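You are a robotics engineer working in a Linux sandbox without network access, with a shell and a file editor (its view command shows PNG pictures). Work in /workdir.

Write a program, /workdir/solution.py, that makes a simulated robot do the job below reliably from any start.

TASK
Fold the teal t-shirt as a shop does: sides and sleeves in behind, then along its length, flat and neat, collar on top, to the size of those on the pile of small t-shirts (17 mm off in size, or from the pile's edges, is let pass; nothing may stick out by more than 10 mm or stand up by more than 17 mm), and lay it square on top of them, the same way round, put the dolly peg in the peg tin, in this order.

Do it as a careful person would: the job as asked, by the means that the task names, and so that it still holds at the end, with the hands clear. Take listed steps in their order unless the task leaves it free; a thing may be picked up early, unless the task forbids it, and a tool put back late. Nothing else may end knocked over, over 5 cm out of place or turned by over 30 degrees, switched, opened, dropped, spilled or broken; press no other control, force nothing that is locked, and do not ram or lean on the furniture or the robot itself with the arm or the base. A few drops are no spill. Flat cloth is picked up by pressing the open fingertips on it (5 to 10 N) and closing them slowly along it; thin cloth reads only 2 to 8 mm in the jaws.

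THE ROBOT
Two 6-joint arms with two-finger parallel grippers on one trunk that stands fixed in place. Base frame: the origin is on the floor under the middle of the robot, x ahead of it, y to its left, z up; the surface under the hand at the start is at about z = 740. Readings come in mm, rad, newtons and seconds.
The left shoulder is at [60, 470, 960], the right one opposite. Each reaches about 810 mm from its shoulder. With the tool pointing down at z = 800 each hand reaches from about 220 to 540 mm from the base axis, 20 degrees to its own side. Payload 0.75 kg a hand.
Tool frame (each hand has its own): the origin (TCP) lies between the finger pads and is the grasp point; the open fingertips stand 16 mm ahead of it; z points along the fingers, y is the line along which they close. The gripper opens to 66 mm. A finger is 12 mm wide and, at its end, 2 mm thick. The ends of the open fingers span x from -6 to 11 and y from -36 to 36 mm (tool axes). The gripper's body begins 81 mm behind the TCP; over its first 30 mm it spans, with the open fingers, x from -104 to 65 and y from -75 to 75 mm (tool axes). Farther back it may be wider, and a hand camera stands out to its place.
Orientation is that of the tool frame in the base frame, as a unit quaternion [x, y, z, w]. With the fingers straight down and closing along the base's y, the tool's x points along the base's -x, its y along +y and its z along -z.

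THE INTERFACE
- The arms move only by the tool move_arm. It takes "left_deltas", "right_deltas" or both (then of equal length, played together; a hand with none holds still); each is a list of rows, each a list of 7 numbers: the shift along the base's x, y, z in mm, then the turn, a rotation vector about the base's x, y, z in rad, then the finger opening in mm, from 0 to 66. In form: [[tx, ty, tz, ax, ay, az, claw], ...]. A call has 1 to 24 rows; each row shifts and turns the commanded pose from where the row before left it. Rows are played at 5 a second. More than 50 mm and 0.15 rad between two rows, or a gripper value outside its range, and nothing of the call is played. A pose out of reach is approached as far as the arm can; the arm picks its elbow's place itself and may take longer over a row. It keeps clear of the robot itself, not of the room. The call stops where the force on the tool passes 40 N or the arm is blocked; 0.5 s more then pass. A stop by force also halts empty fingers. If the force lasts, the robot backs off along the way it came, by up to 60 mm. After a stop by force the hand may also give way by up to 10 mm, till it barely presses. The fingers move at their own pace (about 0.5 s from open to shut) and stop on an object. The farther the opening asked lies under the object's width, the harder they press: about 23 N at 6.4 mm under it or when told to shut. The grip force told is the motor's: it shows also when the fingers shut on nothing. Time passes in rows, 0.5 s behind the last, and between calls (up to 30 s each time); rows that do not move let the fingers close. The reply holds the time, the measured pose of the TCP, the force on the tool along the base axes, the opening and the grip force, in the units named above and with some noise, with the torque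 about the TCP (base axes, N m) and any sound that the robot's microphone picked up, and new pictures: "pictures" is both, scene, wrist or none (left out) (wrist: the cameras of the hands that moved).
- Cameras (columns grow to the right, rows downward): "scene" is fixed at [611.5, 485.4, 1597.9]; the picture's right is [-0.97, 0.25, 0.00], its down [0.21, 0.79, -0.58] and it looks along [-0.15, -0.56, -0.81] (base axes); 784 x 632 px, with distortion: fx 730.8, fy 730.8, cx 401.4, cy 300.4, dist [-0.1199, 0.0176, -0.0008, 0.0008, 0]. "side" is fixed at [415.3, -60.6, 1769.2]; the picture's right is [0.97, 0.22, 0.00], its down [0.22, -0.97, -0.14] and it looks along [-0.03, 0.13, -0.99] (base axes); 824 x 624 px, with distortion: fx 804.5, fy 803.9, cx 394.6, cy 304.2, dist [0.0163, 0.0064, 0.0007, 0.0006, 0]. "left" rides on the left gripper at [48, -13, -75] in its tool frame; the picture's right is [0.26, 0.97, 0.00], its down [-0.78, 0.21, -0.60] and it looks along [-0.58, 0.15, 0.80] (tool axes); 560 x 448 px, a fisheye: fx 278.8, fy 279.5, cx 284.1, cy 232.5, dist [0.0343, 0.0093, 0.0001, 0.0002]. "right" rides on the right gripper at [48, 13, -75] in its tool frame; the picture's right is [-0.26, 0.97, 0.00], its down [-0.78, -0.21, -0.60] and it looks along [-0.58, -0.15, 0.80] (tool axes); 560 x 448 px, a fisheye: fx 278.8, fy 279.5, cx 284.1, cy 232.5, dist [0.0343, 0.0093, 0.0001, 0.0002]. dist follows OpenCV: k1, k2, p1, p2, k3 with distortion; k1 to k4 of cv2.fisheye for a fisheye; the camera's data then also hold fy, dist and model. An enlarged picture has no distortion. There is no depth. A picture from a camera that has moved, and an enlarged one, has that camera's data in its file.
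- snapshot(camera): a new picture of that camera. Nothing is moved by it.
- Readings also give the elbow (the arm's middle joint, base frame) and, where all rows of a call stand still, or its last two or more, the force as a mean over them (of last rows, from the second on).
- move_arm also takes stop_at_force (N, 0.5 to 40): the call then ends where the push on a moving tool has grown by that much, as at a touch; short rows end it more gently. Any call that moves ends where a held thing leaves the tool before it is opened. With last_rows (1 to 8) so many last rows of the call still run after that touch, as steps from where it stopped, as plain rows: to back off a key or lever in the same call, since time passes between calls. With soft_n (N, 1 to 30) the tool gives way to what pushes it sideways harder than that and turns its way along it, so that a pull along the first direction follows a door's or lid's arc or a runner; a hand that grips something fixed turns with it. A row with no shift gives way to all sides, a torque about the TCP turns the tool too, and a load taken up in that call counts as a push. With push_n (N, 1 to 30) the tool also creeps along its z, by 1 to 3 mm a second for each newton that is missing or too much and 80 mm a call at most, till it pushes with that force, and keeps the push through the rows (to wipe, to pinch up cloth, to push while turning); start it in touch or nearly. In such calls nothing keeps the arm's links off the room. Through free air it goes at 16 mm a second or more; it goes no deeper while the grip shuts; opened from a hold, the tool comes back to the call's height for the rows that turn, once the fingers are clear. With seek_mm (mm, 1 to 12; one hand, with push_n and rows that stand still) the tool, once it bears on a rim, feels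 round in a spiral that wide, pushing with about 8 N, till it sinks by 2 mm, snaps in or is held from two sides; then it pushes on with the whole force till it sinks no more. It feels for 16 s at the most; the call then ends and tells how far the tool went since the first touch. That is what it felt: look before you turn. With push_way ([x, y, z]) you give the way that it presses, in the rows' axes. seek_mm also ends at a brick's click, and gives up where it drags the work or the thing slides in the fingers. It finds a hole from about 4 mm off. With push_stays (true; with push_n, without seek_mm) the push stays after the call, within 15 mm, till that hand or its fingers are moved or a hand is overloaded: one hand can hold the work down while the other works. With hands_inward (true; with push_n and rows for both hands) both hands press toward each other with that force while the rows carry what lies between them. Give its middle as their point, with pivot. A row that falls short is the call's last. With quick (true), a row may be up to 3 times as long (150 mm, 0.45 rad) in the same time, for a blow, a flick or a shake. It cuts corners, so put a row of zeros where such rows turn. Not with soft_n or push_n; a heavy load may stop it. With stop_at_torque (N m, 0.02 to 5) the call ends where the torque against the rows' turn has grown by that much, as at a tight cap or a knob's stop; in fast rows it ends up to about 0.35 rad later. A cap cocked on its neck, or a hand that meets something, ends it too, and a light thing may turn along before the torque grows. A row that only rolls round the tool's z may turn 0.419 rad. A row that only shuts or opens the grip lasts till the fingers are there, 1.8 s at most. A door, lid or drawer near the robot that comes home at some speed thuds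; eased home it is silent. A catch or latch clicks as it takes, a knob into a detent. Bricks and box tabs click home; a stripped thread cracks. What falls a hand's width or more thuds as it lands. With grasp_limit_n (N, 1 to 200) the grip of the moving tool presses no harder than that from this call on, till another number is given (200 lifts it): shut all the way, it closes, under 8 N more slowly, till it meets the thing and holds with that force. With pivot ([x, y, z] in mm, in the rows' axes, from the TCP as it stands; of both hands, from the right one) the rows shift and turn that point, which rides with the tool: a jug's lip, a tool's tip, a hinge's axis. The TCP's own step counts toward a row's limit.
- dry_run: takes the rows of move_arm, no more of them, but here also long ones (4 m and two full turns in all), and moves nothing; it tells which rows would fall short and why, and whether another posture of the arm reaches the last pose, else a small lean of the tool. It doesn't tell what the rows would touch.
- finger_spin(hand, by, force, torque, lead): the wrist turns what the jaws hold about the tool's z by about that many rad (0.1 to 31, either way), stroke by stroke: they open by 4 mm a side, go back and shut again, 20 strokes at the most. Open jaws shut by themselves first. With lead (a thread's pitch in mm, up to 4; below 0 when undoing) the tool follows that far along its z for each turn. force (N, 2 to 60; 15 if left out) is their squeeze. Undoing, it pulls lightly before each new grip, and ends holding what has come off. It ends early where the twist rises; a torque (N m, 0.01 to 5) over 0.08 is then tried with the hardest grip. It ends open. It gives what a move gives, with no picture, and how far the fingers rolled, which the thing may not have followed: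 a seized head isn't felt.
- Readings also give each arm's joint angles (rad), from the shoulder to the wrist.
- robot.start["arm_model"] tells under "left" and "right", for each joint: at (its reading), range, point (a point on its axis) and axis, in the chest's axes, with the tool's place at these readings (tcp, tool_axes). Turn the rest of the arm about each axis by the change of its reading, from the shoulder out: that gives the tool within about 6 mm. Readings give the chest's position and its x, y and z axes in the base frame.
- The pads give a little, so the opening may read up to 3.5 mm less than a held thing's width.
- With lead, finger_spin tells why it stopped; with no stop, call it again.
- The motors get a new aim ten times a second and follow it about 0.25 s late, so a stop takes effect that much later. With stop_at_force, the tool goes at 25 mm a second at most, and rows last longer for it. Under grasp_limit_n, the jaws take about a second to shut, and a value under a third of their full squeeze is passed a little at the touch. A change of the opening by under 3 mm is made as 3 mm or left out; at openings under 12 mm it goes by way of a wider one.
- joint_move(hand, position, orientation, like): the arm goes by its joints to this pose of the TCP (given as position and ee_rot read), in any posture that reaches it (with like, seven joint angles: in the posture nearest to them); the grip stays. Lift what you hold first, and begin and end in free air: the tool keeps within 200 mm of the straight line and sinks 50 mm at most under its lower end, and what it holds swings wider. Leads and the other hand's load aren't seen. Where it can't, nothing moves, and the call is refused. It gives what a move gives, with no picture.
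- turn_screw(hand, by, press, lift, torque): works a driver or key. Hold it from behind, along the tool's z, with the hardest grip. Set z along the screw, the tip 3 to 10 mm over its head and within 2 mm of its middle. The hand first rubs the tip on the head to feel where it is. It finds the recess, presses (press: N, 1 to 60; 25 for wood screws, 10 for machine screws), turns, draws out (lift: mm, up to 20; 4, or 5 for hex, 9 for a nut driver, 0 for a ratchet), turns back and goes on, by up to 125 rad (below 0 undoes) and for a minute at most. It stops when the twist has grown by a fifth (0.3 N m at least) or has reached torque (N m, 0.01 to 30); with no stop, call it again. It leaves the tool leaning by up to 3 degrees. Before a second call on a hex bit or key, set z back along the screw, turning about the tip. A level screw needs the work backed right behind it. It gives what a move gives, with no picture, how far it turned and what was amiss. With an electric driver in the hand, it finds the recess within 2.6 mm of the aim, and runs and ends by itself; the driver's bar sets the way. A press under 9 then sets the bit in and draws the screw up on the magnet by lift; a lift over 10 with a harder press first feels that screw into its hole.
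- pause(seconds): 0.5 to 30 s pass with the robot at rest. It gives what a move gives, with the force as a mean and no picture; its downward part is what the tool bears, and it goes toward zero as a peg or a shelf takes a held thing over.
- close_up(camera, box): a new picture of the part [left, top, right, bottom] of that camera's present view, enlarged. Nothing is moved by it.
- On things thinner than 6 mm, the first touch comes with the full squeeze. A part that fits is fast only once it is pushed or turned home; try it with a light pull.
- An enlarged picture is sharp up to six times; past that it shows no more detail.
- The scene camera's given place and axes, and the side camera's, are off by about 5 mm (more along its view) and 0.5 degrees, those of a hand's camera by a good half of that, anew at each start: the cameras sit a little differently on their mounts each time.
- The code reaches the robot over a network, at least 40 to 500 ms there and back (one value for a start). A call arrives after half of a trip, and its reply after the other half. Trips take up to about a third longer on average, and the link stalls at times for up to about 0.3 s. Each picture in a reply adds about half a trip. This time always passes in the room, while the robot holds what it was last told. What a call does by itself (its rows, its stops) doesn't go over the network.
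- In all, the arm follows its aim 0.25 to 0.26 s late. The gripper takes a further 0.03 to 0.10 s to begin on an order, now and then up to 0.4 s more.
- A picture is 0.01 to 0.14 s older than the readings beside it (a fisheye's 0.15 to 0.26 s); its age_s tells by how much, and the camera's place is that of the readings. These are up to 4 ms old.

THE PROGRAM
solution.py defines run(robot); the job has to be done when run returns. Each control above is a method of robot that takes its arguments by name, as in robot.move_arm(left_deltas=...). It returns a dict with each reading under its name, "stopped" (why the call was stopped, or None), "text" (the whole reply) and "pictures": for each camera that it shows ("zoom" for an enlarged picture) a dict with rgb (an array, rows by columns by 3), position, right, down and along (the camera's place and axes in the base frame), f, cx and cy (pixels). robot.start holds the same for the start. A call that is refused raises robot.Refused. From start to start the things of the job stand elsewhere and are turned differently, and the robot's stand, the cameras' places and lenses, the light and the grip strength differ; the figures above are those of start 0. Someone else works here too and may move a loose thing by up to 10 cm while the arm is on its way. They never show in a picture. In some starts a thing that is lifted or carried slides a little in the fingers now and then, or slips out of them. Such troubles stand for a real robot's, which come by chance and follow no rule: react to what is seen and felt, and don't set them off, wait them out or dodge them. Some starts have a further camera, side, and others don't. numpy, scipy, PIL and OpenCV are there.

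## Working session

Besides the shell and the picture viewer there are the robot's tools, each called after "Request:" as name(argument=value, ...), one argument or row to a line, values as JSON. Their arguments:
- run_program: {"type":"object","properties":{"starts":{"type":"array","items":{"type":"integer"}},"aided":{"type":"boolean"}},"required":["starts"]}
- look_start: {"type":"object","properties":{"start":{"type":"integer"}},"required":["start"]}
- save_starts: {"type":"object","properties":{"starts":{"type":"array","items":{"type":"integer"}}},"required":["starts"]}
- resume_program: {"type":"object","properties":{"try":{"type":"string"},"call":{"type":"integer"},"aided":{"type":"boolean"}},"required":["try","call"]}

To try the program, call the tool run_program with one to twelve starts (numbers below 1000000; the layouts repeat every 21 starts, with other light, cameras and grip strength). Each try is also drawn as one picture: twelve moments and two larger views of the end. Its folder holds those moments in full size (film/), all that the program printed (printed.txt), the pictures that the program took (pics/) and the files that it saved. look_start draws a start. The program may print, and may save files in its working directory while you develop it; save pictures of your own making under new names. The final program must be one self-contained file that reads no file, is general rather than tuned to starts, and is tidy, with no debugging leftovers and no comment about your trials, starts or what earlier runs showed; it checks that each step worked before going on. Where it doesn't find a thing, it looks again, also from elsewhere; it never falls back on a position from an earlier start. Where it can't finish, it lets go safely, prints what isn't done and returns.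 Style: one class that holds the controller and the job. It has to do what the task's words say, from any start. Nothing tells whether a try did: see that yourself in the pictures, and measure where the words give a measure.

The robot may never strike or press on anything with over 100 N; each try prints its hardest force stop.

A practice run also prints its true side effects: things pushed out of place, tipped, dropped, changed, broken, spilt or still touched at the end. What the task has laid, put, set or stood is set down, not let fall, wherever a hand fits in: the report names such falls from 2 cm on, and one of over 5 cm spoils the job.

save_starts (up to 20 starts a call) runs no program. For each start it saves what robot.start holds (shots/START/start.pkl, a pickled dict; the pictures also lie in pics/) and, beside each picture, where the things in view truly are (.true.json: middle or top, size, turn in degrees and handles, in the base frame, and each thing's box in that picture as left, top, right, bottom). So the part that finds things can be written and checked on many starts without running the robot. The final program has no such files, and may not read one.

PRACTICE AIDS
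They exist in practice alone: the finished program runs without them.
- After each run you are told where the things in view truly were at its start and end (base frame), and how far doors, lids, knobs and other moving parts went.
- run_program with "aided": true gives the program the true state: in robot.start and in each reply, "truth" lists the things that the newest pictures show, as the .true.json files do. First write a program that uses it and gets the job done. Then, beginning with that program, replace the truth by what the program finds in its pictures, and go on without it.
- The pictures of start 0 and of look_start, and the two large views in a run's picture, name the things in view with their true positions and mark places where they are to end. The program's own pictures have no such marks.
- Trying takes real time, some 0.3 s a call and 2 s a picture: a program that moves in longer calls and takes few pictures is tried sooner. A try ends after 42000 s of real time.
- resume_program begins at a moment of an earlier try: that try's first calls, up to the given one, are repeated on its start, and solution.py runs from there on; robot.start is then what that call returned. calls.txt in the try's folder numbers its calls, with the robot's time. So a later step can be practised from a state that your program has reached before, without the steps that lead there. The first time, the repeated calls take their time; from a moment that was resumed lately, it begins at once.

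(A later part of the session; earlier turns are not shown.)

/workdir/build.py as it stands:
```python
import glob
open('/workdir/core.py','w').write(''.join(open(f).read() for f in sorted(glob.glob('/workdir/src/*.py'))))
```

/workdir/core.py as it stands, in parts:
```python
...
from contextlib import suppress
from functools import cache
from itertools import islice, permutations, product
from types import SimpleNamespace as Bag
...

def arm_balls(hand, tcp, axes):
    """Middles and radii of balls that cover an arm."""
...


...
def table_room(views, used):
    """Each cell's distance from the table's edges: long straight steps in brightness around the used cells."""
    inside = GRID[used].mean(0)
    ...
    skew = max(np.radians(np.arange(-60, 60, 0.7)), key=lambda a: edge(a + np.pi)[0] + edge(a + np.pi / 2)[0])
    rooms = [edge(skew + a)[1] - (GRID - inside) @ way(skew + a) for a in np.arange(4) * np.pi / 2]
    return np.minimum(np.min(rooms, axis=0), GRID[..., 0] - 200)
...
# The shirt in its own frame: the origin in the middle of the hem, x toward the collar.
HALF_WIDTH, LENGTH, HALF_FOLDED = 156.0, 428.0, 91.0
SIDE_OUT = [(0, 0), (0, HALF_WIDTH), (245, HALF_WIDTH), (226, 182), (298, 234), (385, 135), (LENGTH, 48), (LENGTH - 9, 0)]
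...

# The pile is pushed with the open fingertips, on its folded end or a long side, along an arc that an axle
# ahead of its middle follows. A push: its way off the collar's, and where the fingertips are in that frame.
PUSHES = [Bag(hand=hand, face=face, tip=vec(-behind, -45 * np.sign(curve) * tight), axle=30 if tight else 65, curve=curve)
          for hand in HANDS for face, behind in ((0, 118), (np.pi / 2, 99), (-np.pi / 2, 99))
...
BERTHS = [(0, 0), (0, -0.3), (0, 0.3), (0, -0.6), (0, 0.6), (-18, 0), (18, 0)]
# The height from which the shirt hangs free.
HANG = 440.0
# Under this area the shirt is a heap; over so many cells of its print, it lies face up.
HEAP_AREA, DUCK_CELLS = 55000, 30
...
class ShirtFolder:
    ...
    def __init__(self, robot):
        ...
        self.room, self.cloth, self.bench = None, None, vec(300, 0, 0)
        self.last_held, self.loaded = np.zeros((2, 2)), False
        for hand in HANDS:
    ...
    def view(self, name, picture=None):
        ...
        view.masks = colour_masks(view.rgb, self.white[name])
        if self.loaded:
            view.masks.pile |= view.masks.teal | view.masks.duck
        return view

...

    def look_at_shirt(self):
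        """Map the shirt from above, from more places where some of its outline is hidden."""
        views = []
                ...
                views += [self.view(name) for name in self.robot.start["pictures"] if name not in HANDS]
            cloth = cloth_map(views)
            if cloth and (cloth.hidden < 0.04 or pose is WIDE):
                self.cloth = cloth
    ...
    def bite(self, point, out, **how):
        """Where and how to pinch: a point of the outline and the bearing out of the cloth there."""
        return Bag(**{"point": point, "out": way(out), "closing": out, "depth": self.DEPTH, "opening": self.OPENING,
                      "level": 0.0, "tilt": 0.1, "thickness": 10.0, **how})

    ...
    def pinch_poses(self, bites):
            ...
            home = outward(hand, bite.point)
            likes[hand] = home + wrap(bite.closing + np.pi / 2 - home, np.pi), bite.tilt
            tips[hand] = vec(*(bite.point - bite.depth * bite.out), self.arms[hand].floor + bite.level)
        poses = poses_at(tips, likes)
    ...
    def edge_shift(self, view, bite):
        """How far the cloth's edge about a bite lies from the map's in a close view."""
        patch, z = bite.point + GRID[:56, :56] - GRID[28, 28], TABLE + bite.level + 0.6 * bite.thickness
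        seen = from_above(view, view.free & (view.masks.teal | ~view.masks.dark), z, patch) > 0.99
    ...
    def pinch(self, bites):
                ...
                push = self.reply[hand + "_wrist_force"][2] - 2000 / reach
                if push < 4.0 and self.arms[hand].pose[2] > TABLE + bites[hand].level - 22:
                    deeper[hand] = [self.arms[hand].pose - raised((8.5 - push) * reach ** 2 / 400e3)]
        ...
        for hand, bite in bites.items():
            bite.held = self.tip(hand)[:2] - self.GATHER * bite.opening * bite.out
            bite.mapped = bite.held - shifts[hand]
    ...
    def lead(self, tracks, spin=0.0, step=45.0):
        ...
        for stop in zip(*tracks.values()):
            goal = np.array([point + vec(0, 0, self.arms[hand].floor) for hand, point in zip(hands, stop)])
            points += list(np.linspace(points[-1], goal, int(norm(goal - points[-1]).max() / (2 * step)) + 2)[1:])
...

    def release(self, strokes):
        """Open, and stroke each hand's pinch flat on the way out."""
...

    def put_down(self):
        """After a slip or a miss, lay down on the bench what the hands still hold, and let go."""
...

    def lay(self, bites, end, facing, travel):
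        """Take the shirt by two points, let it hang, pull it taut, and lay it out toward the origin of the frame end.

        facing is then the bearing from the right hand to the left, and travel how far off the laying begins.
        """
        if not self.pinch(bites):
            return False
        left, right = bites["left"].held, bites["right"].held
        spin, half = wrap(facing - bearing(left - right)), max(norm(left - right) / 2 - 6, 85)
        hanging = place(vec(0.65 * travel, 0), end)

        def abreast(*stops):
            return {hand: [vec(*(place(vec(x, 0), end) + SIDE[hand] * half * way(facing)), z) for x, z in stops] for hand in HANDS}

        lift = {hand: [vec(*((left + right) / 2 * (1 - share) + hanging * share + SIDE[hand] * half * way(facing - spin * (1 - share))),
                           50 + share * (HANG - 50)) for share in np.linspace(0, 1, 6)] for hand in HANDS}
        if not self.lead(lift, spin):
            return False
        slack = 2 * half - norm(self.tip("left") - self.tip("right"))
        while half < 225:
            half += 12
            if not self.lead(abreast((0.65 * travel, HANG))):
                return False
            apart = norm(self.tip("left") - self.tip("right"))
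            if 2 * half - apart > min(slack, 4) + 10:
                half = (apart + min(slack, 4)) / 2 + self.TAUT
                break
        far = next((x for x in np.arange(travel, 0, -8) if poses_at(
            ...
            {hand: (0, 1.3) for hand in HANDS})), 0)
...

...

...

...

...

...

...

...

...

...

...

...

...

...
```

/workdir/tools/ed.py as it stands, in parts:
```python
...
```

```bash
cd /workdir && cp -r src src_old27 && cp solution.py view/exp_scoop.py && python - <<'E'
import sys; sys.path.insert(0,'tools')
from ed import *
between(S,"\n\n# The pile is pushed",None,'''

def sleeve_area(cloth, at):
    """How much cloth lies beside the body, on the side where it is less."""
    x, y = unplace(GRID[cloth.mask], at).T
    return min(((x > 190) & (y * side > HALF_WIDTH - 6)).sum() for side in (1, -1)) * CELL ** 2


def side_edge(cloth, at, side, start, end):
    """The straight line y(x), in a frame, along one side of the cloth between two values of x."""
    x, y = unplace(cloth.outline, at).T
    along = (x > start) & (x < end) & (y * side > 0)
    return np.poly1d(np.polyfit(x[along], y[along], 1))


def squared(cloth, at, start, end):
    """A folded shirt in the frame midway between a stretch of its sides: its bounds, and its width there."""
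    left, right = (side_edge(cloth, at, side, start, end) for side in (1, -1))
    middle = (left + right) / 2
    at = vec(*place(vec(0, middle(0)), at), at[2] + np.arctan(middle[1]))
    local = unplace(cloth.outline, at)
    return Bag(at=at, low=local.min(0), high=local.max(0), width=(left - right)((start + end) / 2))
''')
sub(S,"HALF_WIDTH, LENGTH, HALF_FOLDED = 156.0, 428.0, 91.0","HALF_WIDTH, LENGTH, HALF_FOLDED, FOLDED_LENGTH = 156.0, 428.0, 91.0, 224.0")
sub(V,"for a in np.arange(4) * np.pi / 2]","for a in np.arange(1, 4) * np.pi / 2]")
sub(V,"distance from the table's edges: long","distance from the table's near edges: long")
sub(G,"from functools import cache\n","")
sub(C,"""        if self.loaded:
            view.masks.pile |= view.masks.teal | view.masks.duck
""","")
sub(C,"self.last_held, self.loaded = np.zeros((2, 2)), False","self.last_held = np.zeros((2, 2))")
sub(C,"""# The height from which the shirt hangs free.
HANG = 440.0
""","""# The height from which the shirt hangs free, and the one at which it is let go.
HANG, LOW = 440.0, 8.0
# A fold: how far outside the wanted edge its crease is aimed, for a side and for the hem.
SIDE_CREASE, HEM_CREASE = 12.0, 10.0
# How far the lower finger goes under the folded shirt, and the hand's tilt as it goes in and as it grips.
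SCOOP, SCOOP_TILTS = 32.0, (0.95, 0.82)
HOW = dict(side=(24, 40, 30), hem=(24, 40, 30), taper=3, apart=5, beyond=25, force_second=False)
""")
sub(E,"def look_at_shirt(self):","def look_at_shirt(self, height=4.0):")
sub(E,'''"""Map the shirt from above, from more places where some of its outline is hidden."""''','''"""Map the shirt's outline at a height over the table, from more places where some of it is hidden."""''')
sub(E,"cloth = cloth_map(views)\n            if cloth and (cloth.hidden < 0.04","cloth = cloth_map(views, TABLE + height)\n            if cloth and (cloth.hidden < 0.015")
sub(E,'''"depth": self.DEPTH, "opening": self.OPENING,
                      "level": 0.0, "tilt": 0.1, "thickness": 10.0, **how})''','''"depth": 14, "opening": 36, "thickness": 10, **how})''')
sub(E,"np.pi), bite.tilt","np.pi), 0.1")
sub(E,"self.arms[hand].floor + bite.level)","self.arms[hand].floor)")
sub(E,"TABLE + bite.level + 0.6","TABLE + 0.6")
sub(E,"TABLE + bites[hand].level - 22","TABLE - 22")
sub(E,"self.GATHER","0.28")
between(E,"    def release(self","    def put_down",'''    def release(self, strokes, opening=26):
        """Open, and stroke each hand's pinch flat on the way out."""
        plan = {}
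        for hand, stroke in strokes.items():
            pose = self.arms[hand].pose
            out = next((option.pose for share in np.linspace(1, 0.2, 5)
                        for option in pose_options(hand, pose[:3] + share * vec(*stroke, 0), *pose[3:5])), pose)
            plan[hand] = [(None, opening), out, out + raised(50)]
        self.move(plan, step=22)

    def pull_taut(self):
        """Draw the hands apart till the cloth holds them back. Returns half the span at which it is just taut."""
        left, right = (self.arms[hand].pose[:3] - vec(0, 0, self.arms[hand].floor) for hand in HANDS)
        half = norm(left - right) / 2
        slack = min(2 * half - norm(self.tip("left") - self.tip("right")), 4)
        while half < 225:
            half += 12
            if not self.lead({hand: [(left + right) / 2 + SIDE[hand] * half * unit(left - right)] for hand in HANDS}):
                break
            apart = norm(self.tip("left") - self.tip("right"))
            if 2 * half - apart > slack + 10:
                return (apart + slack) / 2
        return half

''')
between(E,"    def lay(self","    def drag(",'''    def lay(self, bites, end, facing, travel):
        """Take the shirt by two points, let it hang, pull it taut, and lay it out toward the origin of the frame end.

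        facing is then the bearing from the right hand to the left, and travel how far off the laying begins.
        """
        if not self.pinch(bites):
            return False
        left, right = bites["left"].held, bites["right"].held
        spin, half = wrap(facing - bearing(left - right)), max(norm(left - right) / 2 - 6, 85)
        hanging = place(vec(0.65 * travel, 0), end)

        def abreast(*stops):
            return {hand: [vec(*(place(vec(x, 0), end) + SIDE[hand] * half * way(facing)), z) for x, z in stops] for hand in HANDS}

        lift = {hand: [vec(*((left + right) / 2 * (1 - share) + hanging * share + SIDE[hand] * half * way(facing - spin * (1 - share))),
                           50 + share * (HANG - 50)) for share in np.linspace(0, 1, 6)] for hand in HANDS}
        if not self.lead(lift, spin):
            return False
        half = self.pull_taut() + 2
        far = next((x for x in np.arange(travel, 0, -8) if poses_at(
            {hand: track[0] + vec(0, 0, TABLE + 4) for hand, track in abreast((x, HANG - 25)).items()},
            {hand: (0, 1.3) for hand in HANDS})), 0)
        if not (self.holds(HANDS) and self.lead(abreast((far - 25, HANG), (far, HANG - 35), (far - 15, 375), (45, 45)))):
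            return False
        half -= 4
        if not self.lead(abreast((18, LOW)), step=20):
            return False
        self.last_held = np.array([self.tip(hand)[:2] for hand in HANDS])
        self.release({hand: -25 * way(end[2]) for hand in HANDS})
        return True

''')
between(E,"    def corner_bites",None,'''    def corner_bites(self, pair):
        """Bites at two corners for the left and the right hand; across the tips of a heap."""
        bites = {hand: self.bite(corner.point, bearing(corner.out)) for hand, corner in zip(HANDS, pair)}
        for bite in bites.values():
            if self.cloth.area < HEAP_AREA:
                bite.depth, bite.opening, bite.closing, bite.thickness = 19, 50, bite.closing + np.pi / 2, 20
        return bites

    def lay_by(self, pair, away):
        """Lay the shirt out by two corners, toward the robot or away; or pull one nearer that its hand does not reach."""
        bites = self.corner_bites(pair)
        for hand, other in (HANDS, HANDS[::-1]):
            if not self.pinch_poses({hand: bites[hand]}):
                toward = SHOULDER[hand][:2] - bites[hand].point
                goal = bites[hand].point + unit(toward) * max(norm(toward) - 665, 50)
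                return self.drag(other, bites[hand], vec(max(goal[0], self.bench[0] + 50), goal[1]))
        if away:
            return self.lay(bites, vec(*place(vec(410, 0), self.bench), self.bench[2] + np.pi), self.bench[2] + np.pi / 2, 390)
        return self.lay(bites, self.bench, self.bench[2] + np.pi / 2, 440)

    def turn_round(self, pair):
        """Set an edge down at a quarter turn, change hands, and lay the shirt out by it after another quarter turn."""
        facing = 0.0 if pair[0].point[0] > pair[1].point[0] else np.pi
        if not self.lay(self.corner_bites(pair), vec(self.bench[0] + 165, 0, np.pi / 2 - facing), facing, 210):
            return False
        found = corners(self.look_at_shirt())
        return self.lay_by([min(found, key=lambda corner: norm(corner.point - held)) for held in self.last_held[::-1]], False)

    def spread_once(self):
        """One step toward the shirt lying open: lay a heap out by its tips, else by the free edge that is most like the hem."""
        cloth, heap = self.cloth, self.cloth.area < HEAP_AREA

        def rank(edge):
            if heap:
                return -edge.length - 60 * sum(end.sharp for end in edge.ends)
            return edge.doubt + 30 * sum(norm(self.last_held - end.point).min() < 70 for end in edge.ends)

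        for edge in sorted(edges(cloth), key=rank):
            bites = self.corner_bites(edge.ends).values()
            if edge.length < 170 or not all(any(self.pinch_poses({hand: bite}) for hand in HANDS) for bite in bites):
                continue
            face_up, askew = len(cloth.duck) > DUCK_CELLS, abs(wrap(edge.frame[2] - self.bench[2]))
            near = askew < np.pi / 2
            pair = edge.ends if near else edge.ends[::-1]
            if heap or edge.doubt > 2.3:
                return self.lay_by(pair, heap or near == face_up)
            if abs(askew - np.pi * face_up) < 1.75:
                return self.lay_by(edge.ends[::-1] if face_up else edge.ends, False)
            return self.turn_round(pair) if self.pinch_poses(self.corner_bites(pair)) else self.lay_by(pair, False)
        hand, point = min(product(HANDS, cloth.outline), key=lambda choice: norm(choice[1] - SHOULDER[choice[0]][:2]))
        bite = self.bite(point, bearing(point - cloth.centre), depth=22, opening=54)
        return self.drag(hand, bite, point + place(vec(150, 0), self.bench) - cloth.centre)

    def pull_sleeves(self, at):
        """Pull both sleeves out against each other."""
        bites = {hand: self.edge_bite(at, SIDE[hand] * 1.3, (200, 350)) for hand in HANDS}
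        if not self.pinch(bites):
            return False
        held = {hand: unplace(bite.held, at) for hand, bite in bites.items()}

        def abreast(half, z):
            return {hand: [place(vec(np.clip(290, x, x + 40), SIDE[hand] * half, z), at)] for hand, (x, _) in held.items()}

        if not (self.lead(abreast((held["left"] - held["right"])[1] / 2, 28), step=25)
                and self.lead(abreast(self.pull_taut() - 2, LOW), step=25)):
            return False
        self.last_held = np.array([self.tip(hand)[:2] for hand in HANDS])
        self.release({hand: 25 * bite.out for hand, bite in bites.items()})
        return True

    def spread(self):
        """Get the shirt to lie flat on the bench, face down, its hem toward the robot. Returns its frame."""
        pulls, pulled = 0, False
        for _ in range(14):
            cloth = self.look_at_shirt()
            fit = lie(cloth, SHIRT, self.bench)
            placed = norm(fit.at[:2] - self.bench[:2]) < 60 and abs(fit.at[2] - self.bench[2]) < 0.2
            opened = placed and len(cloth.duck) <= DUCK_CELLS and fit.overlap > 0.8 and fit.high[0] - fit.low[0] > 400
            if HOW["force_second"] and pulled:
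                HOW["force_second"] = False
            elif not HOW["force_second"] and opened and fit.overlap > 0.92 - 0.025 * pulls and sleeve_area(cloth, fit.at) > 6800 - 900 * pulls:
                return fit.at
            pulled = opened and not pulled
            pulls += pulled
            if not (self.pull_sleeves(fit.at) if pulled else self.spread_once()):
                self.put_down()
        raise Unfinished("the t-shirt could not be spread out")

''')
open(F,'w').write('''    # ---- Folding

    def fold_over(self, bites, shifts, landings, how):
        """Fold the cloth over: lead each bite in an arch to where its shift ends, and let it fall from just above."""
        height, opening, stroke = HOW[how]
        tracks = {}
        for hand, bite in bites.items():
            rise = 0.4 * norm(shifts[hand])
            tracks[hand] = [vec(*(bite.held + shifts[hand] * (1 - np.cos(a)) / 2), rise * np.sin(a) + landings[hand] * min(a / 1.5, 1))
                            for a in np.linspace(0, np.pi - np.arcsin(min(height / rise, 0.8)), 7)[1:]]
        if not self.lead(tracks, step=30):
            return False
        self.release({hand: stroke * unit(shifts[hand]) for hand in bites}, opening)
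        return True

    def fold_side(self, at, hand, edge, landing):
        """Fold the side and the sleeve at this hand over the back, so that the fold comes to lie on the line edge."""
        side, other, line = SIDE[hand], HANDS[hand == "left"], self.cloth.outline
        bites = {}
        for taker, toward, within, along, out in ((hand, 1.4, (180, 360), 28, 1.85), (other, 1.9, (-50, 60), -10, 1.7)):
            corner = norm(line - self.edge_bite(at, side * toward, within).point).argmin()
            bites[taker] = self.bite(line[(corner + int(side * along / CELL)) % len(line)], at[2] + side * out)
        if not self.pinch(bites):
            return False
        shifts = {}
        for taker, bite in bites.items():
            x, y = unplace(bite.mapped, at)
            crease = edge(x) + side * (SIDE_CREASE - HOW["taper"] * (taker == other))
            shifts[taker] = 2 * (crease - y) * way(at[2] + np.pi / 2)
        return self.fold_over(bites, shifts, {hand: LOW + landing, other: LOW + 4}, "side")

    def fold_hem(self, strip):
        """Fold the hem up toward the collar, so that the length is that of the shirts on the pile."""
        bites = {hand: self.edge_bite(strip.at, SIDE[hand] * 2.36, (-50, 60), depth=17, opening=44, thickness=18) for hand in HANDS}
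        if not self.pinch(bites):
            return False
        held = {hand: unplace(bite.mapped, strip.at) for hand, bite in bites.items()}
        crease, aside = strip.high[0] - FOLDED_LENGTH - HEM_CREASE, (held["left"] + held["right"])[1] / 2
        shifts = {hand: place(vec(2 * (crease - x), HOW["apart"] * SIDE[hand] - aside), vec(0, 0, strip.at[2])) for hand, (x, _) in held.items()}
        return self.fold_over(bites, shifts, {hand: LOW + 16 for hand in HANDS}, "hem")

    def slide(self, at, goal):
        """Pull the folded shirt over the table to a place, by the corners of its fold."""
        bites = {hand: self.edge_bite(at, SIDE[hand] * 2.36, depth=15, opening=42, thickness=22) for hand in HANDS}
        if not self.pinch(bites):
            return False
        ends = {hand: place(unplace(self.tip(hand)[:2], at), goal) for hand in HANDS}
        if not self.lead({hand: [vec(*self.tip(hand)[:2], 12), vec(*ends[hand], 12)] for hand in HANDS}, goal[2] - at[2], 30):
            return False
        self.release({hand: vec(0, 0) for hand in HANDS})
        return True

    def checked(self, done, shape, at):
        """After a step, how the shirt lies against the shape that it should have now."""
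        if not done:
            self.put_down()
        return lie(self.look_at_shirt(14 if shape is FOLDED else 9), shape, at)

    def fold(self, at):
        """Fold the spread shirt and bring it near. Returns how it lies then, or None if a fold went wrong."""
        edge = np.poly1d([HALF_FOLDED])
        for hand, shape, landing in (("left", HALF_DONE, 6), ("right", STRIP, 14)):
            for _ in range(3):
                fit = self.checked(self.fold_side(at, hand, edge, landing), shape, at)
                if max(fit.low[1] * SIDE[hand], fit.high[1] * SIDE[hand]) < 190:
                    break
            if fit.overlap < 0.75:
                return None
            at = fit.at
            edge = side_edge(self.cloth, at, 1, 30, 380) - 2 * HALF_FOLDED
        for _ in range(3):
            strip = squared(self.cloth, at, 200, 380)
            fit = self.checked(self.fold_hem(strip), FOLDED, vec(*place(vec(strip.high[0] - 110, 0), strip.at), strip.at[2]))
            if fit.high[0] - fit.low[0] < 370:
                break
        goal = vec(490, -20, 0)
        for _ in range(4):
            if fit.overlap < 0.65:
                return None
            if norm(fit.at[:2] - goal[:2]) < 35:
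                return squared(self.cloth, fit.at, -85, 65)
            done = self.slide(fit.at, goal)
            fit = self.checked(done, FOLDED, goal if done else fit.at)
        return None

    # ---- The pile

    def look_at_pile(self):
        """The pile's place, its x toward the collars: the end with the darker neckline."""
        at = self.locate("pile", "right")
        view, z = self.view("right"), PILE_TOP - 9
        depth = depth_in(ndimage.binary_fill_holes(largest(from_above(view, view.masks.pile, z) > 0.5)))
        shade = from_above(view, view.masks.val, z)
        fits = [settle(depth, border(FOLDED), vec(*at[:2], wrap(at[2] + half))) for half in (0, np.pi)]
        self.things["pile"] = max(fits, key=lambda at: np.mean(
            sample(shade, place(NECKLINE - vec(18, 0), at)) - sample(shade, place(NECKLINE, at))))
        return self.things["pile"]

    def scoop(self, edge):
        """Slide the right hand's lower finger under an edge (a frame, x into the cloth) and grip all layers."""
        arm, (flat, steep) = self.arms["right"], SCOOP_TILTS

        def at(x, z, opening=62):
            return edge_pose(edge, x, arm.floor + z, steep + (flat - steep) * opening / 62, opening)

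        if not self.travel({"right": at(-15, 25)}, 62):
            return False
        self.move({"right": [at(-15, -4)]}, step=12)
        arm.floor = np.clip(self.tip("right")[2] - 31 * np.sin(flat), TABLE - 2, TABLE + 10)
        if self.move({"right": [at(-15, 4), at(SCOOP - 12, 2.5)]}, step=8):
            self.move({"right": [(at(SCOOP - 12 * gap / 62, 2.5, gap), gap) for gap in (46, 32, 18, 0, 0, 0)]}, step=15)
        return self.holds(["right"])

    def stack(self, folded, pile):
        """Take the folded shirt by its right side, let it hang, and lay it on the pile, turned front up."""
        middle, drop = (folded.low[0] + folded.high[0]) / 2, folded.width - SCOOP
        take = vec(*place(vec(middle, -folded.width / 2), folded.at), folded.at[2] + np.pi / 2)
        put = vec(*place(vec(0, folded.width / 2), pile), pile[2] + np.pi / 2)
        if not self.scoop(take):
            return False
        floor, high = self.arms["right"].floor, PILE_TOP + drop + 38
        lift = [edge_pose(take, SCOOP + x, z, tilt) for x, z, tilt in (
            (0, floor + 40, 0.7), (0.35 * drop, floor + 0.75 * drop, 0.25), (0.3 * drop, high, 0))]
        for pose in lift:
            pose[:2] -= next((back for back in np.outer(np.arange(0, 200, 6), way(outward("right", pose)))
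                              if reachable("right", pose - vec(*back, 0, 0, 0, 0), 0.6)), 0)

        def over(x, z, tilt, bend=0.45):
            poses = (edge_pose(put, -SCOOP - x, PILE_TOP + z, -lean) for lean in sorted(np.arange(-0.5, 1.5, 0.05), key=lambda t: abs(t - tilt)))
            return next((pose for pose in poses if reachable("right", pose, bend)), edge_pose(put, -SCOOP - x, PILE_TOP + z, -tilt))

        last = -over(-38, 22, 1.25)[4]
        lay = [over(drop + 8, drop - 3, 0), over(0.55 * drop, 0.6 * drop, 0.4 * last), over(15, 34, 0.9 * last), over(0, 10, last)]
        if not (self.move({"right": lift + [over(drop + 8 + HOW["beyond"], drop + 35, 0, 0.6)]}, step=32) and self.holds(["right"])
                and self.move({"right": lay}, step=22)):
            return False
        out = over(-45 * np.sin(last), 10 + 45 * np.cos(last), last, 0.3)
        self.move({"right": [(None, 24), out, out + raised(80)]}, step=12)
        return True

    def look_on_pile(self):
        """Map the shirt where it lies on the pile."""
        point = vec(*self.things["pile"][:2], PILE_TOP)
        views = [self.look_at("right", point, 340, aside) for aside in (0, 0.8, -0.8)]
        self.cloth = cloth_map([view for view in views if view], PILE_TOP + 14)
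        return self.cloth

    # ---- The job

    def choose_bench(self):
        """The place for the hem: between the arms, as near as the table and the trunk allow."""
        self.bench = next(at for at in (vec(x, 0, 0) for x in np.arange(268, 800, 4))
                          if sample(self.room, place([(0, 150), (0, -150)], at)).min() > 10)

''')
sub(G,"def arm_balls(",'''def edge_pose(edge, x, z, tilt, opening=0.0):
    """A pose with one finger over the other, leaning along a frame's x, the lower fingertip at x and the height z."""
    return vec(*place(vec(x + np.cos(tilt) * opening / 2, 0, z + np.sin(tilt) * opening / 2), edge), edge[2], tilt, np.pi / 2)


def arm_balls(''')
E
cat > exp.py <<'E'
"""helpers for experiments"""
from dev import *
RUN=int((re.search(r"runs/(\d+)",os.getcwd()) or [0,0])[1])
_lie,_squared=core.lie,core.squared
def lie(c,shape,at):
    f=_lie(c,shape,at); say('FIT',f.at[:2],round(np.degrees(f.at[2]),1),f'{f.overlap:.3f}',f.low,f.high,'size',f.high-f.low,*(('sleeve',sleeve_area(c,f.at)) if shape is SHIRT else ()))
    if shape is HALF_DONE or shape is STRIP:
        try: say('   SIDES',*[side_edge(c,f.at,s,30,380)(vec(30,380)) for s in((1,-1) if shape is STRIP else (1,))],'in old frame',*[side_edge(c,at,s,30,380)(vec(30,380)) for s in((1,-1) if shape is STRIP else (1,))])
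        except Exception: pass
    return f
def squared(c,at,a,b):
    f=_squared(c,at,a,b); say('SQ',f.at[:2],round(np.degrees(f.at[2]),1),f.low,f.high,'size',f.high-f.low,f'width {f.width:.1f}'); return f
core.lie,core.squared=lie,squared
class X(ShirtFolder):
    def look_at_shirt(s,*a):
        c=super().look_at_shirt(*a); shirt(s,traceback.extract_stack()[-2].name); return c
    def look_on_pile(s):
        c=super().look_on_pile(); shirt(s,'onpile'); return c
    def look_at_pile(s):
        p=super().look_at_pile(); say('PILE',p[:2],round(np.degrees(wrap(p[2])),1),slabs(s)); return p
    def lay_by(s,pair,away):
        say('LAYBY',[c.point for c in pair],away,[(round(e.doubt,1),round(e.length)) for e in edges(s.cloth)[:3]]); return super().lay_by(pair,away)
def slabs(F): return [(t['centre'][:2],round(wrap(t['yaw']+90,360))) for n in('orange','grey','yellow') for t in [F.spy.truth.get(f'folded {n} t-shirt')] if t]
def relaunch(robot,cls,job,run,n):
    log=pickle.load(open('/workdir/runs/'+run+'/log.pkl','rb')); e=next(x for x in log[::-1] if x['n']<=n)
    spy=Spy(robot); spy.n=n; last=next(x for x in log[::-1] if x['n']<=n and 'left_position' in x)
    first=pickle.load(open(f"/workdir/shots/0/start.pkl",'rb'))
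    cams=[c for c in ('scene','side') if any(c in x['pics'] for x in log)]
    spy.start={**first,**last,'left_joint angles':first['left_joint angles'],'right_joint angles':first['right_joint angles'],'pictures':dict.fromkeys(cams)}
    spy.log=[x for x in log if x['n']<=n]
    F=cls(spy); spy.F=F; F.spy=spy; F.errors=e['errors']; F.arms={h:Bag(**vars(a)) for h,a in e['arms'].items()}
    F.things,F.homes=dict(e.get('things',{})),dict(e.get('homes',{}))
    F.room=pickle.load(open('/workdir/layouts.pkl','rb'))[int(run.split('start')[1])%21].room; F.choose_bench()
    try: job(F)
    except Exception: say(traceback.format_exc()); print(traceback.format_exc()[-300:])
    finally: spy.save()
def zoom(F,tag,point,size=170,cam='scene'):
    if getattr(F,'dry',0): return
    if not hasattr(F,'fixed'): F.fixed={}
    if cam not in F.fixed: F.fixed[cam]=F.view(cam)
    v=F.fixed[cam]; u=project(v,vec(*point)); r=size*v.focal[0]/norm(vec(*point)-v.position)
    box=[max(0,u[0]-r),max(0,u[1]-r),min(v.rgb.shape[1],u[0]+r),min(v.rgb.shape[0],u[1]+r)]
    if box[2]-box[0]<r or box[3]-box[1]<r: return
    p=F.spy.r.close_up(camera=cam,box=[int(b) for b in box])['pictures']['zoom']['rgb']; F.spy.n+=1; cv2.imwrite(f'z{F.spy.n:03d}_{tag}.jpg',p[:,:,::-1])
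def eye(F,tag,hand):
    p=F.spy.r.snapshot(camera=hand)['pictures'][hand]['rgb']; F.spy.n+=1; cv2.imwrite(f'z{F.spy.n:03d}_{tag}.jpg',p[:,:,::-1])
def mid(F,dz=0): return (F.tip('left')+F.tip('right'))/2+vec(0,0,dz)
def inspect(F,tag,point,hand='right',size=150):
    """enlarged views from above and from two sides"""
    if getattr(F,'dry',0): return
    point=vec(*point); o=outward(hand,point)
    for aside,tilt,d in((0,.0,300),(1.3,1.0,230),(-1.3,1.0,230)):
        for a,t in sorted(product(aside*np.linspace(1,0,6),tilt+np.linspace(-.3,.6,7)),key=lambda c:abs(c[0]-aside)+2*abs(c[1]-tilt)):
            p=vec(*(point+d*vec(*(-np.sin(t)*way(o+a)),np.cos(t))),o+a,t-.25,0)
            if reachable(hand,p,.5): break
        else: continue
        v=F.look_from({hand:p})[0]; u=project(v,point); r=size*v.focal[0]/norm(point-v.position)
        box=np.clip([u[0]-r,u[1]-r,u[0]+r,u[1]+r],0,[560,448,560,448])
        im=F.spy.r.close_up(camera=hand,box=[int(b) for b in box])['pictures']['zoom']['rgb']; F.spy.n+=1; cv2.imwrite(f'z{F.spy.n:03d}_{tag}.jpg',im[::-1,::-1,::-1])
E
python - <<'E'
import sys; sys.path.insert(0,'/workdir/tools')
from ed import *
sub('/workdir/dev.py',"e['errors']=s.F.errors;","e['errors']=s.F.errors; e['things']=s.F.things; e['homes']=s.F.homes;")
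sub('/workdir/dev.py',"t.get('lies_open'),t.get('top_z'))","t.get('centre'),t.get('top_z'))")
E
cat > solution.py <<'E'
import sys; sys.path.insert(0,'/workdir')
from exp import *
def job(F):
    if START%2: HOW['side']=(0,11,42); core.SIDE_CREASE=17
    if START%4>=2: HOW['force_second']=True
    if START%3==0: HOW['beyond']=0
    say(HOW)
    F.survey(); F.choose_bench()
    for n in('tin','peg'): F.clear_away(n)
    f=F.fold(F.spread())
    if f is None: return say('BAD FOLD')
    zoom(F,'folded',vec(*f.at[:2],760),150)
    pile=F.look_at_pile(); ok=F.stack(f,pile); say('STACK',ok)
    if not ok: F.put_down()
    c=F.look_on_pile(); f=lie(c,FOLDED,pile); squared(c,f.at,-85,65); inspect(F,'end',vec(*pile[:2],815))
    F.put_tin_back(); F.put_peg_in_tin(); F.travel({})
def run(robot): launch(robot,X,job)
E
cat > tools/dry.py <<'E'
from fake import *
import solution
L=pickle.load(open('layouts.pkl','rb')); st=pickle.load(open('shots/0/start.pkl','rb'))
def cloth_of(poly):
    m=draw(poly); return Bag(mask=m,area=m.sum()*4,centre=GRID[m].mean(0),outline=outline(m),depth=depth_in(m),duck=np.zeros((0,2)),hidden=0,views=[])
ks=[int(a) for a in sys.argv[1:]] or list(L)
os.makedirs('/tmp/fk',exist_ok=True); os.chdir('/tmp/fk'); open('out.txt','w')
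class Y(solution.X):
    dry=1
    def survey(s): s.room=s.L.room; s.things=dict(s.L.things); s.cloth=s.w=s.L.cloth; s.w.depth=depth_in(s.w.mask)
    def locate(s,n,h=None): s.look_at(h or s.nearer_hand(s.things[n]),vec(*s.things[n][:2],TABLE),230); return s.things[n]
    def view(s,n,p=None): return None
    def edge_shift(s,v,b): return vec(0,0)
    def look_at_shirt(s,*a): s.look_from({h:s.own(h,ACROSS) for h in HANDS}); s.cloth=s.w; return s.w
    def look_at_pile(s): return s.locate('pile','right')
    def look_on_pile(s):
        c=cloth_of(place(FOLDED*1.03,s.things['pile'])); c.duck=np.zeros((900,2)); s.cloth=c; return c
    def gap(s,h): return 12 if s.name=='peg' and s.arms[h].grip==0 else super().gap(h)
    name=None
    def carry(s,n,g,r=0):
        s.name=n; ok=super().carry(n,g,r); s.name=None; s.inn=r>0; return ok
    inn=False
    def peg_in_tin(s): return s.inn
    def pull_taut(s): return max(150,norm(s.tip('left')-s.tip('right'))/2+5)
    def rec(s,n,ok,w=None):
        s.line.append(f"{n}{'' if ok else ' FAIL'}@{s.robot.r.t:.0f}")
        if w is not None: s.w=cloth_of(w)
        return ok
    def drag(s,h,b,g): return s.rec('drag',super().drag(h,b,g),s.w.outline+(g-b.point)*.9)
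    def lay(s,b,e,f,t):
        s.k+=1; ok=super().lay(b,e,f,t)
        return s.rec('lay',ok,place(SHIRT*vec(1,.97),s.bench+(vec(70,10,.35) if s.k==1 else vec(4,5,.02))))
    def pull_sleeves(s,at): return s.rec('pull',super().pull_sleeves(at),place(SHIRT*vec(1,1.01),at))
    def fold_side(s,at,h,*a): return s.rec('side',super().fold_side(at,h,*a),place(HALF_DONE if h=='left' else STRIP,at))
    def fold_hem(s,f): return s.rec('hem',super().fold_hem(f),place(FOLDED*1.03+vec(320,0),f.at))
    def slide(s,at,g): return s.rec('slide',super().slide(at,g),place(FOLDED*1.03,g))
    def stack(s,*a): ok=super().stack(*a); return s.rec(f"stack{s.arms['right'].pose[4]:.2f}",ok)
for k in ks:
    def job(F):
        F.L=L[k]; F.line=[]; F.k=0; t=time.time(); dev.say('LAYOUT',k)
        try: solution.job(F)
        finally: print(k,f'{time.time()-t:.0f}s',' '.join(F.line),'end',round(F.robot.r.t),flush=True)
    dev.launch(Fake(st),Y,job)
E
python build.py && python tools/mklayouts.py >/dev/null; python tools/dry.py 2>&1 | cut -c1-220
```

```text
0 2s lay@51 lay@83 pull@102 side@119 side@134 hem@169 slide@184 stack-1.25@215 end 246
1 3s drag@51 lay@83 lay@114 pull@134 side@150 side@166 hem@190 slide@205 stack-1.25@239 end 273
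JOINT right [ 638.6 -154.   814.9] [ 0.6 -0.5  1.2 -1.6  0.2  1.8] [ 0.5 -0.5  1.1 -0.7  0.2  0.8]
JOINT right [ 624.9 -140.5  828.7] [ 0.5 -0.6  1.1 -0.8  0.2  0.9] [ 0.6 -0.6  1.2 -1.7  0.2  1.9]
2 3s drag@47 lay@78 lay@110 pull@129 side@145 side@161 hem@185 slide@200 stack-1.25@235 end 269
JOINT left [603.  221.3 811.9] [-0.4 -0.7  1.5 -1.8  0.2  2. ] [-0.4 -0.7  1.4 -0.7  0.2  0.9]
JOINT left [490.9  79.9 935. ] [-0.7 -0.4  0.2 -0.   1.7  1.9] [-0.7 -0.3  0.  -0.1  1.9  1.8]
JOINT left [484.7  87.6 912.5] [-0.7 -0.3  0.  -0.1  1.9  1.8] [-0.7 -0.3  0.  -0.1  1.9  1.7]
JOINT left [478.6  95.3 890. ] [-0.7 -0.3  0.  -0.1  1.9  1.7] [-0.7 -0.2  0.  -0.2  1.9  1.7]
JOINT left [484.6  94.9 888.6] [-0.7 -0.2  0.  -0.2  1.9  1.7] [-0.6 -0.2  0.  -0.3  1.9  1.6]
JOINT left [493.9  90.4 916.4] [-0.6 -0.2  0.  -0.3  1.9  1.6] [-0.6 -0.3  0.  -0.3  1.9  1.5]
JOINT left [503.3  85.9 944.1] [-0.6 -0.3  0.  -0.3  1.9  1.5] [-0.6 -0.3  0.  -0.3  1.8  1.5]
JOINT right [680.6 -59.5 852.6] [ 0.5 -0.3  0.8  1.6  0.2 -1.7] [ 0.6 -0.3  0.6  0.4  0.3 -0.4]
JOINT left [577.6 203.7 829.9] [-0.4 -0.7  1.4 -0.8  0.2  1. ] [-0.4 -0.8  1.5 -1.7  0.2  1.9]
3 7s drag@59 lay@91 lay@123 pull@143 side@159 side@175 hem@210 slide@225 stack-1.25@258 end 289
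4 3s lay@61 lay@93 pull@113 side@129 side@145 hem@169 slide@184 stack-1.25@217 end 255
5 3s lay@54 lay@85 pull@105 side@121 side@137 hem@161 slide@176 stack-1.25@210 end 241
6 3s lay@50 lay@82 pull@101 side@118 side@133 hem@158 slide@173 stack-0.75@204 end 234
JOINT left [507.3  97.  933.4] [-0.7 -0.4  0.1  0.   1.8 -1.9] [-0.7 -0.3  0.   0.   1.8 -1.9]
JOINT left [510.3  91.  921. ] [-0.7 -0.3  0.   0.   1.8 -1.9] [-0.7 -0.3  0.  -0.   1.8 -1.9]
JOINT left [512.6  85.5 908.5] [-0.7 -0.3  0.  -0.   1.8 -1.9] [-0.7 -0.3  0.  -0.   1.8 -1.9]
JOINT left [514.9  79.9 896.1] [-0.7 -0.3  0.  -0.   1.8 -1.9] [-0.7 -0.2  0.  -0.1  1.8 -2. ]
7 2s lay@58 lay@89 pull@109 side@125 side@141 hem@176 slide@192 stack-1.25@226 end 264
JOINT right [476.2 -61.8 936.6] [ 0.8 -0.4  0.3 -0.1  1.7 -1.9] [ 0.8 -0.3  0.   0.   1.9 -1.9]
JOINT right [469.8 -70.6 913.8] [ 0.8 -0.3  0.   0.   1.9 -1.9] [ 0.8 -0.3  0.   0.1  1.9 -1.8]
JOINT right [463.5 -79.5 890.9] [ 0.8 -0.3  0.   0.1  1.9 -1.8] [ 0.7 -0.2  0.   0.1  1.9 -1.8]
JOINT right [466.2 -81.7 889.4] [ 0.7 -0.2  0.   0.1  1.9 -1.8] [ 0.7 -0.2  0.   0.2  1.9 -1.7]
JOINT right [472.  -81.1 888.1] [ 0.7 -0.2  0.   0.2  1.9 -1.7] [ 0.7 -0.2  0.   0.3  1.9 -1.6]
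JOINT right [478.8 -80.1 887.5] [ 0.7 -0.2  0.   0.3  1.9 -1.6] [ 0.6 -0.2  0.   0.4  1.9 -1.5]
JOINT right [485.7 -77.7 903.8] [ 0.6 -0.2  0.   0.4  1.9 -1.5] [ 0.6 -0.2  0.   0.5  1.9 -1.5]
JOINT right [492.7 -75.3 920.1] [ 0.6 -0.2  0.   0.5  1.9 -1.5] [ 0.6 -0.3  0.1  0.6  1.8 -1.5]
8 2s lay@50 lay@82 pull@101 side@118 side@134 hem@170 slide@185 stack-1.25@218 end 248
9 2s drag@43 lay@75 lay@106 pull@126 side@142 side@158 hem@182 slide@197 stack-1.00@230 end 261
10 2s lay@54 lay@86 pull@105 side@121 side@137 hem@161 slide@176 stack-1.25@210 end 242
JOINT left [731.6 291.6 814.3] [-0.3 -0.5  1.1  1.6  0.3 -1.7] [-0.3 -0.4  0.9  0.6  0.4 -0.8]
JOINT left [716.  279.3 835.6] [-0.3 -0.4  0.9  0.6  0.4 -0.8] [-0.4 -0.5  1.1  1.5  0.2 -1.7]
11 3s lay@54 lay@86 pull@105 side@121 side@137 hem@161 slide@176 stack-1.25@210 end 241
12 2s lay@56 lay@88 pull@107 side@124 side@139 hem@164 slide@179 stack-1.25@211 end 250
JOINT right [411.1 -23.3 971.7] [ 1.  -1.1  1.6 -1.8  0.2  2.2] [ 1.  -1.1  1.6 -0.8  0.2  1.3]
JOINT right [705.3 -99.8 844. ] [ 0.5 -0.3  0.6  0.3  0.3 -0.4] [ 0.5 -0.3  0.7  1.6  0.2 -1.7]
JOINT right [ 699.9 -104.7  817.3] [ 0.5 -0.3  0.7  1.6  0.2 -1.7] [ 0.5 -0.2  0.8  2.4  0.4 -2.5]
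JOINT left [715.3 121.1 847.7] [-0.4 -0.3  0.8 -1.6  0.2  1.7] [-0.5 -0.3  0.6 -0.4  0.3  0.4]
JOINT right [ 546.7 -209.3  974.3] [ 0.4 -0.4  0.1  0.2  1.9  0.2] [ 0.5 -0.4  0.   0.1  2.   0.2]
JOINT right [ 542.  -216.4  961.5] [ 0.5 -0.4  0.   0.1  2.   0.2] [ 0.5 -0.3  0.  -0.   2.   0.2]
JOINT right [ 557.8 -240.   955.7] [ 0.5 -0.3  0.  -0.   2.   0.2] [ 0.4 -0.3  0.  -0.   2.   0.1]
JOINT right [ 568.6 -260.2  950.1] [ 0.4 -0.3  0.  -0.   2.   0.1] [ 0.4 -0.3  0.  -0.   2.  -0. ]
JOINT right [ 578.1 -279.7  944.5] [ 0.4 -0.3  0.  -0.   2.  -0. ] [ 0.4 -0.3  0.  -0.   2.  -0.1]
JOINT right [ 586.4 -298.5  938.8] [ 0.4 -0.3  0.  -0.   2.  -0.1] [ 0.3 -0.3  0.  -0.   2.  -0.2]
JOINT right [ 593.7 -316.6  933.1] [ 0.3 -0.3  0.  -0.   2.  -0.2] [ 0.3 -0.3  0.  -0.   2.  -0.3]
JOINT right [ 599.9 -333.9  927.6] [ 0.3 -0.3  0.  -0.   2.  -0.3] [ 0.2 -0.3  0.  -0.   2.  -0.4]
JOINT right [ 605.3 -350.4  922.1] [ 0.2 -0.3  0.  -0.   2.  -0.4] [ 0.2 -0.3  0.  -0.   2.  -0.4]
JOINT right [ 609.9 -366.1  916.7] [ 0.2 -0.3  0.  -0.   2.  -0.4] [ 0.2 -0.3  0.   0.   2.  -0.5]
JOINT right [ 613.2 -365.5  903.1] [ 0.2 -0.3  0.   0.   2.  -0.5] [ 0.2 -0.2  0.   0.   1.9 -0.5]
JOINT right [ 616.1 -365.   889.1] [ 0.2 -0.2  0.   0.   1.9 -0.5] [ 0.2 -0.2  0.   0.   1.9 -0.5]
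JOINT right [ 624.1 -351.3  883.1] [ 0.2 -0.2  0.   0.   1.9 -0.5] [ 0.2 -0.2  0.1 -0.1  1.8 -0.5]
JOINT right [ 632.  -340.8  877. ] [ 0.2 -0.2  0.1 -0.1  1.8 -0.5] [ 0.3 -0.2  0.1 -0.2  1.8 -0.5]
JOINT right [ 638.7 -329.2  870.6] [ 0.3 -0.2  0.1 -0.2  1.8 -0.5] [ 0.3 -0.2  0.1 -0.3  1.7 -0.4]
JOINT right [ 644.  -316.6  863.7] [ 0.3 -0.2  0.1 -0.3  1.7 -0.4] [ 0.4 -0.2  0.1 -0.4  1.7 -0.4]
JOINT right [ 652.7 -277.4  840. ] [ 0.5 -0.2  0.1 -0.6  1.6 -0.3] [ 0.5 -0.1  0.1 -0.7  1.5 -0.2]
JOINT right [ 651.3 -264.9  830.8] [ 0.5 -0.1  0.1 -0.7  1.5 -0.2] [ 0.6 -0.1  0.2 -0.9  1.5 -0.1]
JOINT right [ 647.4 -253.3  821.2] [ 0.6 -0.1  0.2 -0.9  1.5 -0.1] [ 0.6 -0.   0.2 -1.   1.5 -0. ]
JOINT right [ 639.5 -244.4  811.8] [ 0.6 -0.   0.2 -1.   1.5 -0. ] [ 0.7  0.   0.2 -1.1  1.5  0. ]
JOINT right [ 634.3 -239.9  801.3] [ 0.7  0.   0.2 -1.1  1.5  0. ] [ 0.7  0.   0.2 -1.2  1.5  0.1]
JOINT right [ 628.4 -236.2  791. ] [ 0.7  0.   0.2 -1.2  1.5  0.1] [ 0.7  0.1  0.2 -1.3  1.5  0.1]
JOINT right [ 628.4 -236.2  791. ] [ 0.7  0.1  0.2 -1.3  1.5  0.1] [ 0.7  0.1  0.2 -1.3  1.5  0.1]
JOINT right [ 626.5 -224.8  813.7] [ 0.7  0.1  0.2 -1.3  1.5  0.1] [ 0.7  0.   0.2 -1.3  1.5  0.1]
JOINT right [ 622.  -215.7  826.2] [ 0.7  0.   0.2 -1.3  1.5  0.1] [ 0.7  0.   0.2 -1.2  1.6  0.1]
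JOINT right [ 615.5 -208.2  829.4] [ 0.7  0.   0.2 -1.2  1.6  0.1] [ 0.8  0.   0.2 -1.2  1.6  0.1]
JOINT right [ 609.  -200.8  832.6] [ 0.8  0.   0.2 -1.2  1.6  0.1] [ 0.8  0.   0.2 -1.2  1.6  0.1]
JOINT right [ 609.9 -200.   843.2] [ 0.8  0.   0.2 -1.2  1.6  0.1] [ 0.8 -0.   0.2 -1.2  1.6  0.1]
JOINT right [ 610.6 -199.3  853.8] [ 0.8 -0.   0.2 -1.2  1.6  0.1] [ 0.8 -0.   0.2 -1.2  1.6  0.1]
JOINT right [ 611.3 -198.7  864.5] [ 0.8 -0.   0.2 -1.2  1.6  0.1] [ 0.8 -0.   0.2 -1.2  1.6  0.1]
JOINT right [ 611.8 -198.3  875.3] [ 0.8 -0.   0.2 -1.2  1.6  0.1] [ 0.8 -0.   0.2 -1.2  1.6  0. ]
JOINT right [ 612.2 -198.   886.1] [ 0.8 -0.   0.2 -1.2  1.6  0. ] [ 0.8 -0.1  0.2 -1.2  1.6  0. ]
JOINT right [ 612.4 -197.9  896.8] [ 0.8 -0.1  0.2 -1.2  1.6  0. ] [ 0.8 -0.1  0.2 -1.3  1.6  0. ]
JOINT right [ 612.5 -197.8  907.7] [ 0.8 -0.1  0.2 -1.3  1.6  0. ] [ 0.8 -0.1  0.2 -1.3  1.6 -0. ]
JOINT right [ 612.5 -197.8  907.7] [ 0.8 -0.1  0.2 -1.3  1.6 -0. ] [ 0.8 -0.1  0.2 -1.3  1.6 -0. ]
JOINT right [ 599.6 -212.8  914.6] [ 0.8 -0.1  0.2 -1.3  1.6 -0. ] [ 0.8 -0.1  0.2 -1.2  1.7 -0.1]
JOINT right [ 585.9 -224.6  922.6] [ 0.8 -0.1  0.2 -1.2  1.7 -0.1] [ 0.7 -0.1  0.1 -1.2  1.8 -0.1]
JOINT right [ 548.1 -254.5  946.8] [ 0.7 -0.2  0.1 -1.1  2.  -0.2] [ 0.7 -0.2  0.1 -1.   2.1 -0.2]
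JOINT right [ 537.4 -263.2  955.3] [ 0.7 -0.2  0.1 -1.   2.1 -0.2] [ 0.7 -0.2  0.1 -1.   2.1 -0.3]
JOINT right [ 527.7 -271.4  964.2] [ 0.7 -0.2  0.1 -1.   2.1 -0.3] [ 0.7 -0.2  0.  -0.9  2.2 -0.3]
JOINT right [ 531.  -270.7  975.5] [ 0.7 -0.2  0.  -0.9  2.2 -0.3] [ 0.6 -0.3  0.1 -0.8  2.2 -0.2]
13 5s drag@28 lay@52 lay@82 pull@102 side@118 side@134 hem@170 slide@184 stack-1.25@216 end 266
14 2s drag@51 lay@82 lay@114 pull@133 side@149 side@165 hem@189 slide@204 stack-1.25@237 end 270
15 2s lay@55 lay@87 pull@106 side@122 side@138 hem@162 slide@177 stack-1.25@210 end 245
JOINT right [ 652.1 -167.7  807.4] [ 0.5 -0.5  1.1  0.6  0.2 -0.7] [ 0.4 -0.5  1.2  1.8  0.2 -1.9]
JOINT right [567.6 -52.5 801.4] [ 0.7 -0.5  1.1 -0.7  0.2  0.8] [ 0.7 -0.5  1.2 -1.8  0.2  1.9]
16 4s drag@53 lay@84 lay@116 pull@135 side@151 side@167 hem@191 slide@206 stack-1.25@241 end 276
JOINT right [477.5 -63.3 930. ] [ 0.8 -0.4  0.3 -0.1  1.7 -2.1] [ 0.8 -0.3  0.   0.   1.9 -2. ]
JOINT right [470.8 -72.1 909.9] [ 0.8 -0.3  0.   0.   1.9 -2. ] [ 0.8 -0.3  0.   0.   1.9 -1.9]
JOINT right [464.  -80.9 889.8] [ 0.8 -0.3  0.   0.   1.9 -1.9] [ 0.7 -0.2  0.   0.1  1.9 -1.9]
JOINT right [464.9 -84.2 888.3] [ 0.7 -0.2  0.   0.1  1.9 -1.9] [ 0.7 -0.2  0.   0.2  2.  -1.8]
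JOINT right [468.5 -84.9 887. ] [ 0.7 -0.2  0.   0.2  2.  -1.8] [ 0.7 -0.2  0.   0.2  1.9 -1.7]
JOINT right [473.9 -84.1 886.1] [ 0.7 -0.2  0.   0.2  1.9 -1.7] [ 0.6 -0.2  0.   0.3  1.9 -1.6]
JOINT right [480.8 -82.4 885.6] [ 0.6 -0.2  0.   0.3  1.9 -1.6] [ 0.6 -0.2  0.   0.4  1.9 -1.5]
JOINT right [489.9 -79.5 885.3] [ 0.6 -0.2  0.   0.4  1.9 -1.5] [ 0.6 -0.2  0.   0.5  1.8 -1.4]
JOINT right [673.2 -62.1 820.4] [ 0.5 -0.3  0.8  1.4  0.2 -1.5] [ 0.6 -0.3  0.6  0.4  0.3 -0.4]
17 2s drag@45 lay@75 lay@107 pull@126 side@142 side@158 hem@194 slide@209 stack-1.25@241 end 273
JOINT left [578.5 223.5 829. ] [-0.4 -0.8  1.6 -2.   0.2  2.2] [-0.4 -0.8  1.5 -0.9  0.1  1.1]
JOINT left [590.9 242.6 803.8] [-0.4 -0.7  1.5 -0.3  0.1  0.4] [-0.4 -0.7  1.5  0.5  0.1 -0.5]
JOINT left [602.3 256.8 800.3] [-0.4 -0.7  1.4  0.8  0.2 -1. ] [-0.5 -0.7  1.5  1.8  0.2 -2. ]
JOINT left [609.1 252.9 836.1] [-0.4 -0.7  1.5  1.9  0.2 -2.1] [-0.4 -0.8  1.4  0.8  0.2 -1. ]
JOINT left [584.6 239.9 828.8] [-0.4 -0.8  1.5  0.4  0.1 -0.5] [-0.4 -0.8  1.5 -0.5  0.1  0.6]
JOINT left [565.2 227.9 814.7] [-0.4 -0.8  1.5 -1.   0.2  1.2] [-0.4 -0.8  1.6 -1.9  0.2  2.1]
18 2s lay@58 lay@90 pull@109 side@126 side@141 hem@166 slide@181 stack-1.25@214 end 248
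JOINT left [573.9 180.3 889.1] [-0.5 -0.3  0.2 -0.   1.6  1. ] [-0.5 -0.2  0.  -0.   1.8  1. ]
19 2s lay@55 lay@87 pull@106 side@123 side@138 hem@163 slide@178 stack-1.25@209 end 243
JOINT right [ 594.3 -134.1  815.3] [ 0.6 -0.6  1.3 -1.6  0.2  1.7] [ 0.6 -0.6  1.2 -0.4  0.3  0.6]
JOINT right [ 578.4 -120.6  826.5] [ 0.6 -0.6  1.2 -0.5  0.3  0.6] [ 0.7 -0.6  1.3 -1.6  0.2  1.8]
20 3s lay@53 lay@84 pull@104 side@120 side@136 hem@160 slide@175 stack-1.25@210 end 261
```

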